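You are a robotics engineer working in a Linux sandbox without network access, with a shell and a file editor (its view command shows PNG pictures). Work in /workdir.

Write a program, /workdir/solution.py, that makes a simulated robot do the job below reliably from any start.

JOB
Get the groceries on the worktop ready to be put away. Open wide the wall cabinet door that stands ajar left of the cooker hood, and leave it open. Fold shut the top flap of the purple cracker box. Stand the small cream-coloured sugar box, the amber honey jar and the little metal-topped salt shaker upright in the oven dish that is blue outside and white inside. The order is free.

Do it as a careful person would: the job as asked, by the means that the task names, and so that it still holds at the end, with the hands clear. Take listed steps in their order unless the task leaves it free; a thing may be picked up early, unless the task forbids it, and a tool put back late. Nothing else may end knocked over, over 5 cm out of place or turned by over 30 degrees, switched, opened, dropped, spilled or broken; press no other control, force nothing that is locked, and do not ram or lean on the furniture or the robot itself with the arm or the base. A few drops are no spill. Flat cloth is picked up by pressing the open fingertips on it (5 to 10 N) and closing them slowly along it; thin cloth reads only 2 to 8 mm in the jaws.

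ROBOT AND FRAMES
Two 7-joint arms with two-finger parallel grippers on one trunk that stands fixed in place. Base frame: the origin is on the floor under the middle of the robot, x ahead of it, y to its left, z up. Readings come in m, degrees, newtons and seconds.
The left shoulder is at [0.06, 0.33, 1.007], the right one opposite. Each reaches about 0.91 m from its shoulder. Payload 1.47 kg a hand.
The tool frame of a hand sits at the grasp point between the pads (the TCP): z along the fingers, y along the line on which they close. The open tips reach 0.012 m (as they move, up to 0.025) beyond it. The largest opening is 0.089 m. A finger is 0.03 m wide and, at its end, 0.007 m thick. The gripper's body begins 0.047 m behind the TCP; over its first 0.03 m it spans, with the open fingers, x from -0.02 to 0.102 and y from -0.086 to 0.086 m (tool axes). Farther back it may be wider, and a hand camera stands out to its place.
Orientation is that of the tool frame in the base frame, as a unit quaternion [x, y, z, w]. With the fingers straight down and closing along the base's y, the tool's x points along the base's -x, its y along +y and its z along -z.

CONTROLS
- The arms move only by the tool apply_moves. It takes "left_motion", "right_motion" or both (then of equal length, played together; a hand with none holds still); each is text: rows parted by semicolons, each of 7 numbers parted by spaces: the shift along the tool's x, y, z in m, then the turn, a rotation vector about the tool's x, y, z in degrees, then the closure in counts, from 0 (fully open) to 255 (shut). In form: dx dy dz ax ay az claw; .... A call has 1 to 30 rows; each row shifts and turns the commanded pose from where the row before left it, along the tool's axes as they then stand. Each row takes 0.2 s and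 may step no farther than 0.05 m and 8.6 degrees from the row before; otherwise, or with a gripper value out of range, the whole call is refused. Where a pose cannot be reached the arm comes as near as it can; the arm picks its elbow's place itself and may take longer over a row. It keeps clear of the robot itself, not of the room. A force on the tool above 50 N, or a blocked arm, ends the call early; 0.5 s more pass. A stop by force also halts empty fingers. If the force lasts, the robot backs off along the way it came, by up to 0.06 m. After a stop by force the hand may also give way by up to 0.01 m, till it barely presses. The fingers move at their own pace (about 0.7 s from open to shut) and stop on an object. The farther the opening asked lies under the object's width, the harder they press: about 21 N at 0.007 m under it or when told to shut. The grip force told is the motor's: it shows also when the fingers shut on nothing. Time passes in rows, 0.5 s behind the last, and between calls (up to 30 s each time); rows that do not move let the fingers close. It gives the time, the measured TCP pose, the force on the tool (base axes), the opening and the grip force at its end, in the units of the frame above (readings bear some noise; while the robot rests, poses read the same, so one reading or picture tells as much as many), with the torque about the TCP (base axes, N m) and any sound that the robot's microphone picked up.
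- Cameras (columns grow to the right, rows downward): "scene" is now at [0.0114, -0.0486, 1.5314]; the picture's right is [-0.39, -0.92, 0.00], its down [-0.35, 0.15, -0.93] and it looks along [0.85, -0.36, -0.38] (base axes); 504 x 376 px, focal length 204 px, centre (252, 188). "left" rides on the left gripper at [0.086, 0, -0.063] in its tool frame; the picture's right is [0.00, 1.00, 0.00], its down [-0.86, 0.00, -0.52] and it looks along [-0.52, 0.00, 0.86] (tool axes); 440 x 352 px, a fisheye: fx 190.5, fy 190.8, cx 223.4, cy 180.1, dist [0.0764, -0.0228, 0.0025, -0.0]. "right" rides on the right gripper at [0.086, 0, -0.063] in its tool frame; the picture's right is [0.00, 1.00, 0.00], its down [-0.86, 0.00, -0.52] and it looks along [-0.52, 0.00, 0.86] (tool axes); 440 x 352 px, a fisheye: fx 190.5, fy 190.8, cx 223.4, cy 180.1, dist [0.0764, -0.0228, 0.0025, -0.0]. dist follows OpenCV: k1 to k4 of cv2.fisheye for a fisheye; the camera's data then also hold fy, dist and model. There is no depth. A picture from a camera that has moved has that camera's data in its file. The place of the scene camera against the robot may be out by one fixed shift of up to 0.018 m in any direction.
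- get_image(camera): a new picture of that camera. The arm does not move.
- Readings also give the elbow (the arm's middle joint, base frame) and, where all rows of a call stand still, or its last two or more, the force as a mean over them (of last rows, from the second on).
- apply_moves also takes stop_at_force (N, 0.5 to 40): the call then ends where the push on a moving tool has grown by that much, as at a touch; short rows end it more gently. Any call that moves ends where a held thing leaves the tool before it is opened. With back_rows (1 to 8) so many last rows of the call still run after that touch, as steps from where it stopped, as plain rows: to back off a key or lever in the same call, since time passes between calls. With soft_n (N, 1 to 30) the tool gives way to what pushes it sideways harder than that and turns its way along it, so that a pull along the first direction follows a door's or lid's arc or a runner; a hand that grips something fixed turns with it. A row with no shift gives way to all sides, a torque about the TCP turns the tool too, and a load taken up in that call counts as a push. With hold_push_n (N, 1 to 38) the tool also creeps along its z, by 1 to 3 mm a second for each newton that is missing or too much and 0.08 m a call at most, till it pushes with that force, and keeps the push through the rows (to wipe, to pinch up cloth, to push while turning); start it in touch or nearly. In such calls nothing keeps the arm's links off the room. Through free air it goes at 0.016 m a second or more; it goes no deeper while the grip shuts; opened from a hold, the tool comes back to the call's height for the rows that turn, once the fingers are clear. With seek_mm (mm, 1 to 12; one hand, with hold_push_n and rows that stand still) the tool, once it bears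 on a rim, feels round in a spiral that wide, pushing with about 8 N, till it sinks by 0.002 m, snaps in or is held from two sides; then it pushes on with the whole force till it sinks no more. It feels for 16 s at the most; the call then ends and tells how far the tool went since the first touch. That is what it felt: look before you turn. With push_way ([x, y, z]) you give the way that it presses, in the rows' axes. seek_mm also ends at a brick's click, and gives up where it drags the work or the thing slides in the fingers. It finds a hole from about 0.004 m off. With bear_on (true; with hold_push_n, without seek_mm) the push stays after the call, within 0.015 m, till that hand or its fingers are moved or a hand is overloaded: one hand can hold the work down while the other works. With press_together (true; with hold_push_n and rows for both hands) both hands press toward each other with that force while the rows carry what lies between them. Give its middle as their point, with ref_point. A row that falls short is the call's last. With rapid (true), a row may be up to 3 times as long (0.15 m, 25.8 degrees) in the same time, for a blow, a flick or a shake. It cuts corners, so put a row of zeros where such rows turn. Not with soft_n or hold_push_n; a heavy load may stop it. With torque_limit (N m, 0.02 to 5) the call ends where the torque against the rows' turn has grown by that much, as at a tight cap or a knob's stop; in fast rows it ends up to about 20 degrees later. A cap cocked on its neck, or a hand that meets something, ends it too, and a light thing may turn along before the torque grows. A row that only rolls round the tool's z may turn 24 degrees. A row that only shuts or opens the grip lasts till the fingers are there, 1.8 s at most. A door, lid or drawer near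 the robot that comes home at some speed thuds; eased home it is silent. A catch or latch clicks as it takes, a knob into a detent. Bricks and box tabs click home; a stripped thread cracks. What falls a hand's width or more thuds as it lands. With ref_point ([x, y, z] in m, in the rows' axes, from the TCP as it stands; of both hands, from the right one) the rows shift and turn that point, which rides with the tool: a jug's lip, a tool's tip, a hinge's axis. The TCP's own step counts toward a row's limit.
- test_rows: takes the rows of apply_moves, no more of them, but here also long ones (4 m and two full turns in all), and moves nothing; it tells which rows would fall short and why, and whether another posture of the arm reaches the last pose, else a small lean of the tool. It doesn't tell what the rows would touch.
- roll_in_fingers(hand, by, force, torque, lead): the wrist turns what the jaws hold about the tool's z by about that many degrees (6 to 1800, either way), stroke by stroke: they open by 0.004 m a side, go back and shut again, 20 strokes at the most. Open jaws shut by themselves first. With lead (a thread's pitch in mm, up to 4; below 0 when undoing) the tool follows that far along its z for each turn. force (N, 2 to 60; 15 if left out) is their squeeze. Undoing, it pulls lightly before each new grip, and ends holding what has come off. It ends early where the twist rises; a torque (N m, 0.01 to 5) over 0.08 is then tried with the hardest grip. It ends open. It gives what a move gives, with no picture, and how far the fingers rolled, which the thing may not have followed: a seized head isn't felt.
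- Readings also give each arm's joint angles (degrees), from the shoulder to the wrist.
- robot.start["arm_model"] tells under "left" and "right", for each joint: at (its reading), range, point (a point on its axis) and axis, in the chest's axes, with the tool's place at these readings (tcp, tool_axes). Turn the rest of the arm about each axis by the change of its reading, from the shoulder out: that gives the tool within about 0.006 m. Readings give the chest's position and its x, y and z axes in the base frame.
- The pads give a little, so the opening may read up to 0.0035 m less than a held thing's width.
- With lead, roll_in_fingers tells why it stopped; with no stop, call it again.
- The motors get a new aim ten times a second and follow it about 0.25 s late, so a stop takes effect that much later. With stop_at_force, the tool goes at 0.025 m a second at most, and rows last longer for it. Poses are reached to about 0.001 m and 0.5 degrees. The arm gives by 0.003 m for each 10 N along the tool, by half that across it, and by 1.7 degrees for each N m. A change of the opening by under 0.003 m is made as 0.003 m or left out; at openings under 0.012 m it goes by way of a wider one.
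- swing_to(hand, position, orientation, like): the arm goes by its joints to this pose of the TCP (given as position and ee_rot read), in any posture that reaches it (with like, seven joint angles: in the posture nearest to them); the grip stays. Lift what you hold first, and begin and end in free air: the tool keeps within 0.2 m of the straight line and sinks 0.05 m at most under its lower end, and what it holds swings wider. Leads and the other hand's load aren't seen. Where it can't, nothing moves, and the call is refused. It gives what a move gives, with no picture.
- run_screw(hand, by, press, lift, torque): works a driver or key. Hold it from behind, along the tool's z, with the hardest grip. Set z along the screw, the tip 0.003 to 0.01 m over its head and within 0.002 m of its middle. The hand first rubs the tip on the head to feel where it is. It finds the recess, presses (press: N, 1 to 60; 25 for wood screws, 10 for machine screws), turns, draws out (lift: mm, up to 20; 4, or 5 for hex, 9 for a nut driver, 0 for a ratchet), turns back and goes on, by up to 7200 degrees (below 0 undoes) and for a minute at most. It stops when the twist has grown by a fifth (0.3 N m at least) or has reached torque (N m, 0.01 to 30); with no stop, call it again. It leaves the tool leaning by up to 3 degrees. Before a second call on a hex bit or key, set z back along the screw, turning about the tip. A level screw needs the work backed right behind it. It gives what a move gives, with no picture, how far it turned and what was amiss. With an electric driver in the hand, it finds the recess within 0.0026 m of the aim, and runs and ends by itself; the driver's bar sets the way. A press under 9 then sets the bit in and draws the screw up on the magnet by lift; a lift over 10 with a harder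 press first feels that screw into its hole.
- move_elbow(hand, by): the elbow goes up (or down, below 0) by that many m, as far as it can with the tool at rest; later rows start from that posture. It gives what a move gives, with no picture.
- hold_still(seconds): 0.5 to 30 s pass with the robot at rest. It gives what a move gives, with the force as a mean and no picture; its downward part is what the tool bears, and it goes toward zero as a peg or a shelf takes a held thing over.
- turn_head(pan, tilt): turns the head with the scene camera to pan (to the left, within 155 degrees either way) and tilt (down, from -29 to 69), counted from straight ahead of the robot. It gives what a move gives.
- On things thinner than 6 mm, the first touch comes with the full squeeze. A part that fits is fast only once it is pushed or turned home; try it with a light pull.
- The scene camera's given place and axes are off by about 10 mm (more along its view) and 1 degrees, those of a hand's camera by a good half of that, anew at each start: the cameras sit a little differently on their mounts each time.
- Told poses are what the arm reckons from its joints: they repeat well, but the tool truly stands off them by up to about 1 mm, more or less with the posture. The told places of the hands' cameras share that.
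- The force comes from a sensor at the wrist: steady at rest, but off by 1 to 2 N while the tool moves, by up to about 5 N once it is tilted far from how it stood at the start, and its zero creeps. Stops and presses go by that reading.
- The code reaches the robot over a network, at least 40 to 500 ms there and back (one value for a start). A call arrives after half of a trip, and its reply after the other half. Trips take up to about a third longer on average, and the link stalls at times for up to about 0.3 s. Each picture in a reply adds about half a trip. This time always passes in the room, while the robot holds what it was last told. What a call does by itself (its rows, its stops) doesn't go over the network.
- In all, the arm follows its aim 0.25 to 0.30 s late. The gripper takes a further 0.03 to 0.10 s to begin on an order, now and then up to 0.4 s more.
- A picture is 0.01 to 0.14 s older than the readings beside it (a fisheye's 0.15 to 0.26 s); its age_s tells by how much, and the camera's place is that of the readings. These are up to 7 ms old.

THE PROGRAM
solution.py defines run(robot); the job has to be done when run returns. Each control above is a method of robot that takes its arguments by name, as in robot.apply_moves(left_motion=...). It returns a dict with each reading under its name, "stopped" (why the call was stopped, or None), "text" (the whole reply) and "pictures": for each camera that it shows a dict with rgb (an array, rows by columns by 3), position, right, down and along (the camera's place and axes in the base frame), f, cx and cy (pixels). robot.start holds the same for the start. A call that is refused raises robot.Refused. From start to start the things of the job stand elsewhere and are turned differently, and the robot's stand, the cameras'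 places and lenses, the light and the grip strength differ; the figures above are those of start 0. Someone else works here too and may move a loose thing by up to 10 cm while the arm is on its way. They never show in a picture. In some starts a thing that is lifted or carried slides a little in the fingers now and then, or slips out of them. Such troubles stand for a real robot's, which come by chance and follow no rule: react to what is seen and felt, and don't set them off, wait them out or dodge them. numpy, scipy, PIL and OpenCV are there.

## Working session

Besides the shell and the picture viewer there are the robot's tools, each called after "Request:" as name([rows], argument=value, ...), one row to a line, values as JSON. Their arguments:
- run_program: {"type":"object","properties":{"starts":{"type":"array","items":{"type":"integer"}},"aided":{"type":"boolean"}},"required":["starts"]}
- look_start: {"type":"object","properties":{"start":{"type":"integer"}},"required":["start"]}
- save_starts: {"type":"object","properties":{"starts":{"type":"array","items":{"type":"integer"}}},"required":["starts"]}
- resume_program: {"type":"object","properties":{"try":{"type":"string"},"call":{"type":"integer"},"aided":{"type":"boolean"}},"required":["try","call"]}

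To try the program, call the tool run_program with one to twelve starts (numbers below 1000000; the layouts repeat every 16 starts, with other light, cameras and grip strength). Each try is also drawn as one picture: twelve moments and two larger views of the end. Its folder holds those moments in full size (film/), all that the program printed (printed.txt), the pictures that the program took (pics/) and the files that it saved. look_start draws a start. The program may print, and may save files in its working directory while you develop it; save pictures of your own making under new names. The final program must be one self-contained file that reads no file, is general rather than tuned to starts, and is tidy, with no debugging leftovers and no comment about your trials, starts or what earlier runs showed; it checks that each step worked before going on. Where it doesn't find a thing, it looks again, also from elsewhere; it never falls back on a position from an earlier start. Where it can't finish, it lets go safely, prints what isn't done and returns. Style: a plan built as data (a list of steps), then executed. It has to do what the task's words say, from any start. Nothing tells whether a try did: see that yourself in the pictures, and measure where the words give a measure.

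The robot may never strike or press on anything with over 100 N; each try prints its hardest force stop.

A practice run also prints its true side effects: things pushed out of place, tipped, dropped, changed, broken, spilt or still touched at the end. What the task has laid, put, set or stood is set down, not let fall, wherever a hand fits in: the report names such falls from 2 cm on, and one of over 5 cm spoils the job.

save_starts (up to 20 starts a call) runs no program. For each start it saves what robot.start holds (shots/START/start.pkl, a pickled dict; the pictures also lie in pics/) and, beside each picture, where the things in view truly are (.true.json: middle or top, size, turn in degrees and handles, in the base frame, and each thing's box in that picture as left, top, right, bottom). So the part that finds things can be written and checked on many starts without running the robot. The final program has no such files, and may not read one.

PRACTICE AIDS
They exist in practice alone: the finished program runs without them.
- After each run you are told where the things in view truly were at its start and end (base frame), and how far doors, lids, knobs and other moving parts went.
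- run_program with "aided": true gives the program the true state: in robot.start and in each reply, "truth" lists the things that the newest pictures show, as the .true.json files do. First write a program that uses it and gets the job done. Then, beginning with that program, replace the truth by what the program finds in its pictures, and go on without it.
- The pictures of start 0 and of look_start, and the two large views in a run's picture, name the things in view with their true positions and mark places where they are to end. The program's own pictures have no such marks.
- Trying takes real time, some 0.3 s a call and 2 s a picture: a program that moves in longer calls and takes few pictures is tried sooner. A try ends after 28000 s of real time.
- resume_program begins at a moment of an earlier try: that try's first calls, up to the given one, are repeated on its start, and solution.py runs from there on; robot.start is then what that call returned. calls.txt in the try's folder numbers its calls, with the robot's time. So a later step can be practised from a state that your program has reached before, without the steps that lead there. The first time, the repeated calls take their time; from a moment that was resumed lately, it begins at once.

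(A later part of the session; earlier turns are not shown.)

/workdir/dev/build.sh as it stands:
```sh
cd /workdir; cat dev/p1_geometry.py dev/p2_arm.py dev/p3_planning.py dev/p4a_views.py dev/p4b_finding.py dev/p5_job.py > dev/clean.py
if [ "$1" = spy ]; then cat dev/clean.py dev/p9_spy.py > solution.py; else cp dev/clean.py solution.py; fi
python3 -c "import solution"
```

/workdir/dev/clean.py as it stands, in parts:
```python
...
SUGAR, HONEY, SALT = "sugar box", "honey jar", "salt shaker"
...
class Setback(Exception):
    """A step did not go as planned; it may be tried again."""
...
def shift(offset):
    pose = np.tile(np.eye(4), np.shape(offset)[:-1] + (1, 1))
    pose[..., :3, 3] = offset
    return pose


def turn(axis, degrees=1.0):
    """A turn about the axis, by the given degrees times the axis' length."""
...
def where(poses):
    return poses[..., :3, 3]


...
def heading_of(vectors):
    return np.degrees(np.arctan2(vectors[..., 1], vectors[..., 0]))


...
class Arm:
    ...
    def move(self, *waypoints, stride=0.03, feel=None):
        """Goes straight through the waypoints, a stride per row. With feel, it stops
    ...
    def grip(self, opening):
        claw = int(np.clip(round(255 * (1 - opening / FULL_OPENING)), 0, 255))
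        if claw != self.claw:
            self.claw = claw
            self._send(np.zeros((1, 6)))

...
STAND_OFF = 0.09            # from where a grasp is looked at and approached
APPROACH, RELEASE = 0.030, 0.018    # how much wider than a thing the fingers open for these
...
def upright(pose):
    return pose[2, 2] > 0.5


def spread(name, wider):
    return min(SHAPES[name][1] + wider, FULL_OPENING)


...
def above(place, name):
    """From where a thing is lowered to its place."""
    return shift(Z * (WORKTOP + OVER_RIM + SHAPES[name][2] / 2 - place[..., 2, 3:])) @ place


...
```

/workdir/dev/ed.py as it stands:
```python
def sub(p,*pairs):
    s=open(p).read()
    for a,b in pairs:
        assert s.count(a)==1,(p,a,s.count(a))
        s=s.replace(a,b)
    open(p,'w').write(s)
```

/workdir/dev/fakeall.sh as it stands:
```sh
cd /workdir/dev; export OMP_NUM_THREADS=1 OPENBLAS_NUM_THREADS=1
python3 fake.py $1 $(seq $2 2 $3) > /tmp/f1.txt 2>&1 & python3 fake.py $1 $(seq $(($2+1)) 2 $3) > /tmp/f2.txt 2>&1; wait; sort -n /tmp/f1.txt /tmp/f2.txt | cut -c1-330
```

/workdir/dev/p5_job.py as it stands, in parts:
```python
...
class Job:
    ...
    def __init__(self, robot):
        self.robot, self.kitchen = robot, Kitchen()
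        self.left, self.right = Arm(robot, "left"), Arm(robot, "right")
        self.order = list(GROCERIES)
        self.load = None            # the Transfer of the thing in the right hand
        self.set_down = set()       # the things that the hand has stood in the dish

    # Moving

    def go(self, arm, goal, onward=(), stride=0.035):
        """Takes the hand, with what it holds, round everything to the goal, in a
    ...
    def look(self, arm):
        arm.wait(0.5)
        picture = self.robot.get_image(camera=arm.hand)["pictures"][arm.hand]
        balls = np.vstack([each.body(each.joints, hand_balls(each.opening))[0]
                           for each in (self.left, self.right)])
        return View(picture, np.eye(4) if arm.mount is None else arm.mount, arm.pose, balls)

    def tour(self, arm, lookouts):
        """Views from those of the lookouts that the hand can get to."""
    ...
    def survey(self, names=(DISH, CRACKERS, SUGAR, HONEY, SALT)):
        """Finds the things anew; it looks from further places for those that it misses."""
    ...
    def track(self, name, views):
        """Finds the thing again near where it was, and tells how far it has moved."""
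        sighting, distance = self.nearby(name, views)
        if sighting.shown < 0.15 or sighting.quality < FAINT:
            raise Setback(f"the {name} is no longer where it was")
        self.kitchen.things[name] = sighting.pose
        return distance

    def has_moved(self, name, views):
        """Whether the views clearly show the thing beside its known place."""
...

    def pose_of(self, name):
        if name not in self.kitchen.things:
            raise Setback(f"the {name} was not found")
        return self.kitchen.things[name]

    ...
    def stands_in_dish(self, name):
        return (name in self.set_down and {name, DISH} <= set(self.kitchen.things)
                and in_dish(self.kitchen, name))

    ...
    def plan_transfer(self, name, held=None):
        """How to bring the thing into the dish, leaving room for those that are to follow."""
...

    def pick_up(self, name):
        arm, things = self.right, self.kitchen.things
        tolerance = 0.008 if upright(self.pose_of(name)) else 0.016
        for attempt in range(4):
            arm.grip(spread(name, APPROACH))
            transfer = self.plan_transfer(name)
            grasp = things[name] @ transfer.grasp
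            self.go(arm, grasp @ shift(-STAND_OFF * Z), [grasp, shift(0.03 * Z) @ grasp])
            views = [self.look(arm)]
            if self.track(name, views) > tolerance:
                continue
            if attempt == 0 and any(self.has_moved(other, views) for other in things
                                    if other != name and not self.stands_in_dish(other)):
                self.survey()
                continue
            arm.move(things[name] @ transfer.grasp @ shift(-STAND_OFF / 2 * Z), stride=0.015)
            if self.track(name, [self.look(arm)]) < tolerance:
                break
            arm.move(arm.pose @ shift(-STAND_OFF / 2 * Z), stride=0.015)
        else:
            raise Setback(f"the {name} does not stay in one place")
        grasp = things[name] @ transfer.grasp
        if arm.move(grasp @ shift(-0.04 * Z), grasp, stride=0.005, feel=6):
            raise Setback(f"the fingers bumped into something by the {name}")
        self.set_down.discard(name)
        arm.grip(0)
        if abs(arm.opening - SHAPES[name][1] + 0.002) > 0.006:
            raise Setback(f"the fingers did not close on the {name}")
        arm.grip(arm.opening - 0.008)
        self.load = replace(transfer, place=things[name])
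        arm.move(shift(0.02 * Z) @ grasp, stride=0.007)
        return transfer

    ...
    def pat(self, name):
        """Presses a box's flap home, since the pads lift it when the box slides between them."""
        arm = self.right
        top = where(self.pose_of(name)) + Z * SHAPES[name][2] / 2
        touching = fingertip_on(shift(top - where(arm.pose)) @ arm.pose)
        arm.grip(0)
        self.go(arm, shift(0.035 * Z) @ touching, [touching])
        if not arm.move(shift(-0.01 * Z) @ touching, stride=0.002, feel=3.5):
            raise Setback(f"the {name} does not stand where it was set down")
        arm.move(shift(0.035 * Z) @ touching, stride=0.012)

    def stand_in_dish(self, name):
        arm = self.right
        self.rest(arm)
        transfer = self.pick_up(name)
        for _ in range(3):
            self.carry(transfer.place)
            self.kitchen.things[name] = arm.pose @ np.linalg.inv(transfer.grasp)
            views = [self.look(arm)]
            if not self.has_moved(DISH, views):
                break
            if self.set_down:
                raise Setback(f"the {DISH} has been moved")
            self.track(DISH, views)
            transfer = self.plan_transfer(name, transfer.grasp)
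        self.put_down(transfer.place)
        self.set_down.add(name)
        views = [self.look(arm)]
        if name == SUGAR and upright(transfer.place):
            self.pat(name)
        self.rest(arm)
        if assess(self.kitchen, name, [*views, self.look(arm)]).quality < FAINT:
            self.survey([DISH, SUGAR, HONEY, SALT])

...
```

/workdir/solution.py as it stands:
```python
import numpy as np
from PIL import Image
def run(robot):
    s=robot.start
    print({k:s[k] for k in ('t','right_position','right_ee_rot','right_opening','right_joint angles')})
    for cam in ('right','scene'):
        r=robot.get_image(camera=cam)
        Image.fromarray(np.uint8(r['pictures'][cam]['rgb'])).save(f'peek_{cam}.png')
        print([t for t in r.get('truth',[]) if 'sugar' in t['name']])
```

View /workdir/dev/m1.png

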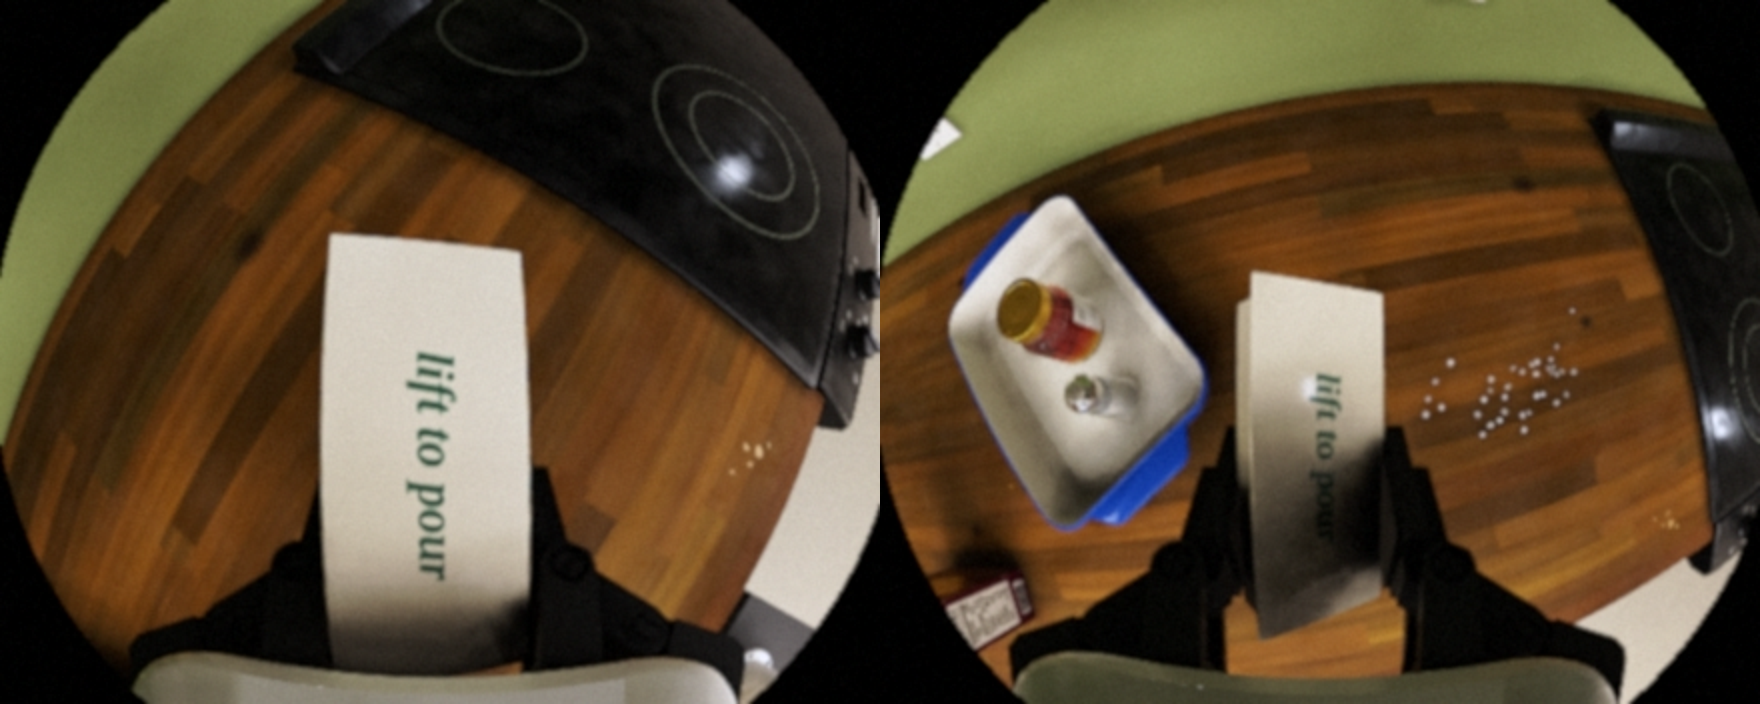

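```bash
cd /workdir/dev; python3 - <<'E'
from ed import sub
sub('p5_job.py',
('''        self.set_down = set()       # the things that the hand has stood in the dish
''','''        self.set_down = set()       # the things that the hand has stood in the dish
        self.sugar_shut = True      # whether the sugar box's flap is known to be home
'''),
('''    def pose_of(self, name):
''','''    def look_down_on(self, name):
        """Tracks the thing from above and returns the views."""
        place = where(self.pose_of(name))
        heading = heading_of(place - self.right.shoulder)
        lookouts = [(where(shift(place) @ turn(Z, heading) @ shift([-back, 0, 0.13])), heading, tilt)
                    for back, tilt in ((0.09, 60), (0.02, 42))]
        views = self.tour(self.right, lookouts)
        self.track(name, views)
        return views

    def pose_of(self, name):
'''),
('''    def pick_up(self, name):
        arm, things = self.right, self.kitchen.things
        tolerance = 0.008 if upright(self.pose_of(name)) else 0.016
        for attempt in range(4):
            arm.grip(spread(name, APPROACH))
            transfer = self.plan_transfer(name)
            grasp = things[name] @ transfer.grasp
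            self.go(arm, grasp @ shift(-STAND_OFF * Z), [grasp, shift(0.03 * Z) @ grasp])
            views = [self.look(arm)]
            if self.track(name, views) > tolerance:
                continue
            if attempt == 0 and any(self.has_moved(other, views) for other in things
                                    if other != name and not self.stands_in_dish(other)):
                self.survey()
                continue
            arm.move(things[name] @ transfer.grasp @ shift(-STAND_OFF / 2 * Z), stride=0.015)
            if self.track(name, [self.look(arm)]) < tolerance:
                break
            arm.move(arm.pose @ shift(-STAND_OFF / 2 * Z), stride=0.015)
        else:
            raise Setback(f"the {name} does not stay in one place")
        grasp = things[name] @ transfer.grasp
        if arm.move(grasp @ shift(-0.04 * Z), grasp, stride=0.005, feel=6):
            raise Setback(f"the fingers bumped into something by the {name}")
        self.set_down.discard(name)
        arm.grip(0)
''','''    def line_up(self, name):
        """Plans the thing's transfer and brings the open fingers up to it, looking on the way
        whether it and its neighbours are still in their places. A lying thing is hard to
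        make out from its end, so it is first looked at from above."""
        arm, things = self.right, self.kitchen.things
        for attempt in range(5):
            arm.grip(spread(name, APPROACH))
            overhead = [] if upright(self.pose_of(name)) else self.look_down_on(name)
            tolerance = 0.016 if overhead else 0.008
            transfer = self.plan_transfer(name)
            grasp = things[name] @ transfer.grasp
            self.go(arm, grasp @ shift(-STAND_OFF * Z), [grasp, shift(0.03 * Z) @ grasp])
            views = [*overhead, self.look(arm)]
            if self.track(name, views) > tolerance or self.pat(name):
                continue
            if attempt == 0 and any(self.has_moved(other, views) for other in things
                                    if other != name and not self.stands_in_dish(other)):
                self.survey()
                continue
            arm.move(things[name] @ transfer.grasp @ shift(-STAND_OFF / 2 * Z), stride=0.015)
            if self.track(name, [*overhead, self.look(arm)]) < tolerance:
                return transfer
            arm.move(arm.pose @ shift(-STAND_OFF / 2 * Z), stride=0.015)
        raise Setback(f"the {name} does not stay in one place")

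    def pick_up(self, name):
        arm, things, transfer = self.right, self.kitchen.things, self.line_up(name)
        grasp = things[name] @ transfer.grasp
        if arm.move(grasp @ shift(-0.04 * Z), grasp, stride=0.005, feel=6):
            raise Setback(f"the fingers bumped into something by the {name}")
        self.set_down.discard(name)
        self.sugar_shut &= name != SUGAR
        arm.grip(0)
'''),
('''        """Presses a box's flap home, since the pads lift it when the box slides between them."""
        arm = self.right
''','''        """The pads lift the sugar box's flap if the box slides between them, so it is pressed
        home once the box has been held. Tells whether there was such a flap to press."""
        if name != SUGAR or self.sugar_shut or not upright(self.pose_of(name)):
            return False
        arm = self.right
'''),
('''        arm.move(shift(0.035 * Z) @ touching, stride=0.012)
''','''        arm.move(shift(0.035 * Z) @ touching, stride=0.012)
        self.sugar_shut = True
        return True
'''),
('''        if name == SUGAR and upright(transfer.place):
            self.pat(name)
''','''        self.pat(name)
'''))
E
sh build.sh; sh fakeall.sh fall 0 31; grep -n "" ../runs/019_start119/calls.txt | sed -n 150,165p
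```

```text
0  301s/14s hon t35 h5, sal t35 h-32, FELL top113 [ 0.8  -0.38], sal t35 h113, sug t30 h44 lean 90 | 
1  348s/21s hon t35 h-9, sal t35 h-44, FELL top-68 [ 0.7  -0.51], sal t25 h-68, sal t35 h83, sug t30 h23 lean 90 | 
2  340s/19s hon t35 h17, sal t35 h16, FELL top36 [ 0.77 -0.22], sal t25 h36, sal t35 h92, sug t30 h17 lean 90 | 
3  351s/16s hon t35 h1, sal t35 h-16, FELL top-146 [ 0.61 -0.36], sug t30 h35, sal t35 h-146 lean 90 | there is no way to bring the salt shaker into the dish.
4  414s/18s hon t20 h-51, sal t20 h-32, FELL top39 [ 0.68 -0.31], sug t40 h-33, sal t25 h39, sal t25 h80, sal t20 h-41 lean 90 | there is no way to bring the salt shaker into the dish.
5  354s/16s sal t35 h9, FELL top-162 [ 0.65 -0.29], hon t35 h5, sug t30 h-97, sal t35 h-162 lean 90 | there is no way to bring the salt shaker into the dish.
6  419s/27s sal t35 h-37, FELL top63 [ 0.6  -0.24], sug t30 h63, hon t35 h20, sal t35 h-117, sal t55 h40, sal t20 h-20 lean 90 | the right hand gets to no lookout.
7  353s/17s sug t50 h-22, sal t45 h1, FELL top-72 [ 0.79 -0.43], sal t45 h-72, sal t35 h-110, hon t35 h17 lean 90 | 
8  343s/16s hon t35 h10, sal t35 h1, FELL top133 [ 0.74 -0.32], sal t25 h133, sal t35 h-2, sug t40 h1 lean 90 | 
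9  345s/20s sal t35 h37, FELL top78 [ 0.42 -0.33], sal t25 h-102, sal t35 h-135, hon t35 h15, sug t40 h-91 lean 90 | 
10  346s/16s hon t20 h68, sal t20 h-34, FELL top27 [ 0.56 -0.28], sal t25 h27, sal t35 h-27, sug t40 h5 lean 90 | 
11  388s/24s hon t55 h36, sal t35 h-71, FELL top-127 [ 0.83 -0.37], sug t50 h-56, sal t55 h53, sal t35 h-1 lean 90 | there is no way to bring the salt shaker into the dish.
12  337s/14s hon t45 h-3, sal t35 h-9, FELL top-54 [ 0.73 -0.37], sal t25 h-54, sal t35 h75, sug t30 h-48 lean 90 | 
13  307s/16s sal t35 h12, FELL top-152 [ 0.7  -0.36], sal t35 h-152, hon t35 h59, sug t40 h13 lean 93 | 
14  350s/18s hon t35 h-27, sal t35 h-61, FELL top51 [ 0.65 -0.38], sal t25 h51, sal t35 h41, sug t30 h-22 lean 90 | 
15  334s/15s hon t35 h45, sal t35 h-10, FELL top26 [ 0.54 -0.51], sal t25 h26, sal t35 h-41, sug t40 h-7 lean 90 | 
16  299s/13s hon t35 h5, FELL top-113 [ 0.53 -0.29], hon t35 h-113, sal t35 h-32, sug t30 h44 lean 90 | 
17  307s/15s hon t35 h-9, FELL top-103 [ 0.59 -0.29], hon t25 h-103, sal t20 h-44, sug t30 h23 lean 90 | 
18  299s/16s hon t35 h17, FELL top169 [ 0.47 -0.27], hon t35 h169, sal t35 h16, sug t40 h17 lean 90 | 
19  294s/16s hon t35 h1, FELL top-163 [ 0.49 -0.3 ], hon t35 h-163, sal t35 h-16, sug t30 h35 lean 92 | 
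20  297s/14s hon t20 h-51, FELL top-33 [ 0.55 -0.26], hon t25 h-33, sal t20 h-32, sug t40 h-33 lean 90 | 
21  334s/20s sal t35 h9, hon t35 h5, FELL top165 [ 0.44 -0.28], hon t25 h-15, hon t35 h110, sug t30 h-97 lean 90 | 
22  302s/17s sal t35 h-37, sug t30 h63, hon t35 h20, FELL top-15 [ 0.45 -0.26], hon t35 h-15 lean 90 | 
23  337s/15s sug t50 h-22, sal t45 h1, hon t35 h17, FELL top55 [ 0.58 -0.28], hon t25 h55, hon t35 h89 lean 90 | 
24  308s/15s hon t35 h10, FELL top23 [ 0.53 -0.29], hon t25 h23, sal t35 h1, sug t40 h1 lean 90 | 
25  309s/16s sal t35 h37, hon t35 h15, FELL top-179 [ 0.52 -0.26], hon t35 h-179, sug t40 h-91 lean 90 | 
26  303s/14s hon t20 h68, FELL top20 [ 0.49 -0.31], hon t35 h20, sal t20 h-34, sug t40 h5 lean 90 | 
27  310s/18s hon t55 h36, FELL top155 [ 0.57 -0.21], hon t35 h155, sal t35 h-71, sug t40 h-56 lean 90 | 
28  302s/14s hon t45 h-3, FELL top-162 [ 0.6  -0.34], hon t35 h-162, sal t35 h-9, sug t40 h-48 lean 90 | 
29  308s/14s sal t35 h12, hon t35 h59, FELL top-133 [ 0.51 -0.29], hon t35 h-133, sug t40 h13 lean 90 | 
30  301s/16s hon t35 h-27, FELL top145 [ 0.37 -0.29], hon t35 h145, sal t35 h-61, sug t40 h-22 lean 90 | 
31  376s/19s hon t35 h45, FELL top8 [ 0.6  -0.26], sal t35 h-10, sug t40 h-7 lean 0 | there is no way to bring the honey jar into the dish. NOT DONE: stand the honey jar in the oven dish
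150:150 274.9 s get_image
151:151 277.2 s apply_moves
152:152 278.5 s hold_still
153:153 278.7 s get_image
154:154 287.9 s apply_moves
155:155 289.4 s apply_moves
156:156 294.3 s apply_moves
157:157 295.5 s hold_still
158:158 295.9 s get_image
159:159 298.4 s apply_moves
160:160 299.6 s hold_still
161:161 299.8 s get_image
162:162 304.2 s apply_moves
163:163 305.8 s apply_moves
164:164 306.8 s apply_moves
165:165 308.1 s apply_moves
```

```bash
cd /workdir; grep -H "^Setback" runs/*/log.txt runs/*/printed.txt 2>/dev/null | cut -c1-170 | uniq -c | head -40; ls runs | wc -l; ls runs | tr '\n' ' '
```

```text
      2 runs/010_start10/log.txt:Setback in trying to stand the salt shaker in the oven dish: there is no way to bring the salt shaker into the dish.
      2 runs/010_start14/log.txt:Setback in trying to stand the salt shaker in the oven dish: there is no way to bring the salt shaker into the dish.
      1 runs/010_start6/log.txt:Setback in trying to stand the honey jar in the oven dish: the right arm was stopped: stopped in row 3 (right hand): the held thing left the tool;
      2 runs/010_start6/log.txt:Setback in trying to stand the salt shaker in the oven dish: there is no way to bring the salt shaker into the dish.
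      1 runs/011_start20/log.txt:Setback in trying to stand the honey jar in the oven dish: the right arm was stopped: stopped in row 4 (right hand): the held thing left the tool
      1 runs/011_start23/log.txt:Setback in trying to stand the sugar box in the oven dish: the oven dish has been moved.
      1 runs/011_start27/log.txt:Setback in trying to stand the sugar box in the oven dish: the right arm was stopped: stopped in row 9 (right hand): the held thing left the tool
      1 runs/011_start28/log.txt:Setback in trying to stand the honey jar in the oven dish: the sugar box has been moved.
      6 runs/011_start29/log.txt:Setback in trying to stand the salt shaker in the oven dish: the oven dish has been moved.
     18 runs/012_start32/log.txt:Setback in trying to stand the honey jar in the oven dish: the honey jar is no longer where it was.
      6 runs/012_start34/log.txt:Setback in trying to stand the honey jar in the oven dish: the honey jar is no longer where it was.
      6 runs/012_start35/log.txt:Setback in trying to stand the honey jar in the oven dish: the honey jar is no longer where it was.
      6 runs/012_start35/log.txt:Setback in trying to stand the salt shaker in the oven dish: the salt shaker is no longer where it was.
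      3 runs/012_start35/log.txt:Setback in trying to stand the honey jar in the oven dish: the honey jar is no longer where it was.
      1 runs/013_start49/log.txt:Setback in trying to stand the salt shaker in the oven dish: toppled on purpose.
      1 runs/013_start49/log.txt:Setback in trying to stand the salt shaker in the oven dish: the right arm was stopped: stopped in row 6 (right hand): the held thing left the to
      1 runs/013_start52/log.txt:Setback in trying to stand the salt shaker in the oven dish: toppled on purpose.
      1 runs/013_start52/log.txt:Setback in trying to stand the salt shaker in the oven dish: the right arm has no clear way.
      1 runs/013_start52/log.txt:Setback in trying to stand the sugar box in the oven dish: the right arm has no clear way.
      1 runs/013_start53/log.txt:Setback in trying to stand the salt shaker in the oven dish: toppled on purpose.
      1 runs/013_start53/log.txt:Setback in trying to stand the salt shaker in the oven dish: the right arm has no clear way.
      1 runs/013_start53/log.txt:Setback in trying to stand the salt shaker in the oven dish: the right arm was stopped: stopped in row 8 (right hand): the held thing left the to
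      1 runs/013_start57/log.txt:Setback in trying to stand the salt shaker in the oven dish: toppled on purpose.
      1 runs/013_start57/log.txt:Setback in trying to stand the honey jar in the oven dish: the right arm was stopped: stopped in row 4 (right hand): the held thing left the tool
      1 runs/013_start62/log.txt:Setback in trying to stand the honey jar in the oven dish: toppled on purpose.
      1 runs/014_start101/log.txt:Setback in trying to stand the salt shaker in the oven dish: the right arm was stopped: stopped in row 11 (right hand): the held thing left the 
      1 runs/014_start101/log.txt:Setback in trying to stand the salt shaker in the oven dish: the right arm was stopped: stopped in row 8 (right hand): the held thing left the t
      1 runs/014_start101/log.txt:Setback in trying to stand the salt shaker in the oven dish: the right arm has no clear way.
      1 runs/014_start101/log.txt:Setback in trying to stand the honey jar in the oven dish: the right arm has no clear way.
      1 runs/014_start101/log.txt:Setback in trying to stand the sugar box in the oven dish: the right arm has no clear way.
      1 runs/014_start101/log.txt:Setback in trying to open the cabinet door wide: the right hand gets to no lookout.
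      1 runs/014_start101/log.txt:Setback in trying to stand the salt shaker in the oven dish: the right arm has no clear way.
      1 runs/014_start101/log.txt:Setback in trying to stand the honey jar in the oven dish: the right arm has no clear way.
      1 runs/014_start101/log.txt:Setback in trying to stand the sugar box in the oven dish: the right arm has no clear way.
      1 runs/014_start101/log.txt:Setback in trying to open the cabinet door wide: the right hand gets to no lookout.
      1 runs/014_start101/log.txt:Setback in trying to stand the salt shaker in the oven dish: the right arm has no clear way.
      1 runs/014_start101/log.txt:Setback in trying to stand the honey jar in the oven dish: the right arm has no clear way.
      1 runs/014_start101/log.txt:Setback in trying to stand the sugar box in the oven dish: the right arm has no clear way.
      1 runs/014_start101/log.txt:Setback in trying to open the cabinet door wide: the right hand gets to no lookout.
      1 runs/014_start103/log.txt:Setback in trying to stand the salt shaker in the oven dish: the salt shaker has slipped from the fingers.
71
002_start1 003_start7 004_start7 005_start9 006_start4 006_start5 007_start7 008_start0 008_start1 008_start2 008_start3 009_start11 009_start14 009_start4 009_start5 009_start7 009_start9 010_start10 010_start14 010_start6 011_start20 011_start21 011_start23 011_start27 011_start28 011_start29 012_start32 012_start33 012_start34 012_start35 012_start40 012_start41 012_start47 013_start49 013_start52 013_start53 013_start57 013_start62 014_start100 014_start101 014_start102 014_start103 014_start104 014_start105 014_start106 014_start107 015_start101 016_start101 017_start101 018_start108 018_start109 018_start110 018_start111 018_start112 018_start113 018_start114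 018_start115 019_start116 019_start117 019_start118 019_start119 019_start120 019_start121 019_start122 019_start123 019_start124 019_start125 019_start126 019_start127 020_start123 021_start123 
```

```bash
cd /workdir; grep -v "assess\[\|LYING" runs/011_start27/log.txt | cut -c1-150 | grep -A14 -B8 "^Setback"; cd dev; sh build.sh spy
```

```text
PLAN 202s sugar box cost 0.15 tilt 40 heading -58 -> 31
  locate[24] sugar box   [ 0.686 -0.437] q0.96 s1.0 err [-2  1  0] 1°
  locate[25] sugar box   [ 0.686 -0.436] q0.94 s1.0 err [-2  2  0] -0°
    grip 0.0000 -> 0.0379 28 N
    grip 0.0299 -> 0.0379 28 N
      truth sugar box [0.687, -0.438, 1.001] -> [0.688, -0.439, 1.021] tilt 0
      truth sugar box [0.688, -0.439, 1.021] -> [0.686, -0.437, 1.0] tilt 0
    220s apply_moves stopped in row 9 (right hand): the held thing left the tool; the commanded pose is now the []
Setback in trying to stand the sugar box in the oven dish: the right arm was stopped: stopped in row 9 (right hand): the held thing left the tool; the
  locate[33] oven dish   [0.805 0.068] q0.90 s3.1 err [ 0 -1  0] -1°
  locate[33] cracker box [0.548 0.291] q0.89 s2.8 err [-2  1  0] -1°
  flap 0 true -0.0
  locate[33] sugar box   [ 0.685 -0.438] q0.65 s4.9 err [-1 -1  0] -0°
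PLAN 270s sugar box cost 0.16 tilt 40 heading -32 -> 31
  locate[34] sugar box   [ 0.686 -0.438] q0.95 s1.0 err [ 0 -1  0] 1°
  locate[34] oven dish   [0.762 0.084] q0.83 s0.3 err [-43  15   0] 81°
  locate[35] sugar box   [ 0.683 -0.436] q0.93 s1.0 err [-3  1  0] 0°
      truth sugar box [0.686, -0.437, 1.0] -> [0.688, -0.443, 1.003] tilt 6
    grip 0.0000 -> 0.0377 26 N
    grip 0.0297 -> 0.0377 27 N
      truth sugar box [0.69, -0.441, 1.001] -> [0.689, -0.441, 1.02] tilt 0
      truth sugar box [0.689, -0.441, 1.02] -> [0.665, -0.19, 1.118] tilt 1
      truth sugar box [0.665, -0.19, 1.118] -> [0.735, 0.079, 1.081] tilt 0
```

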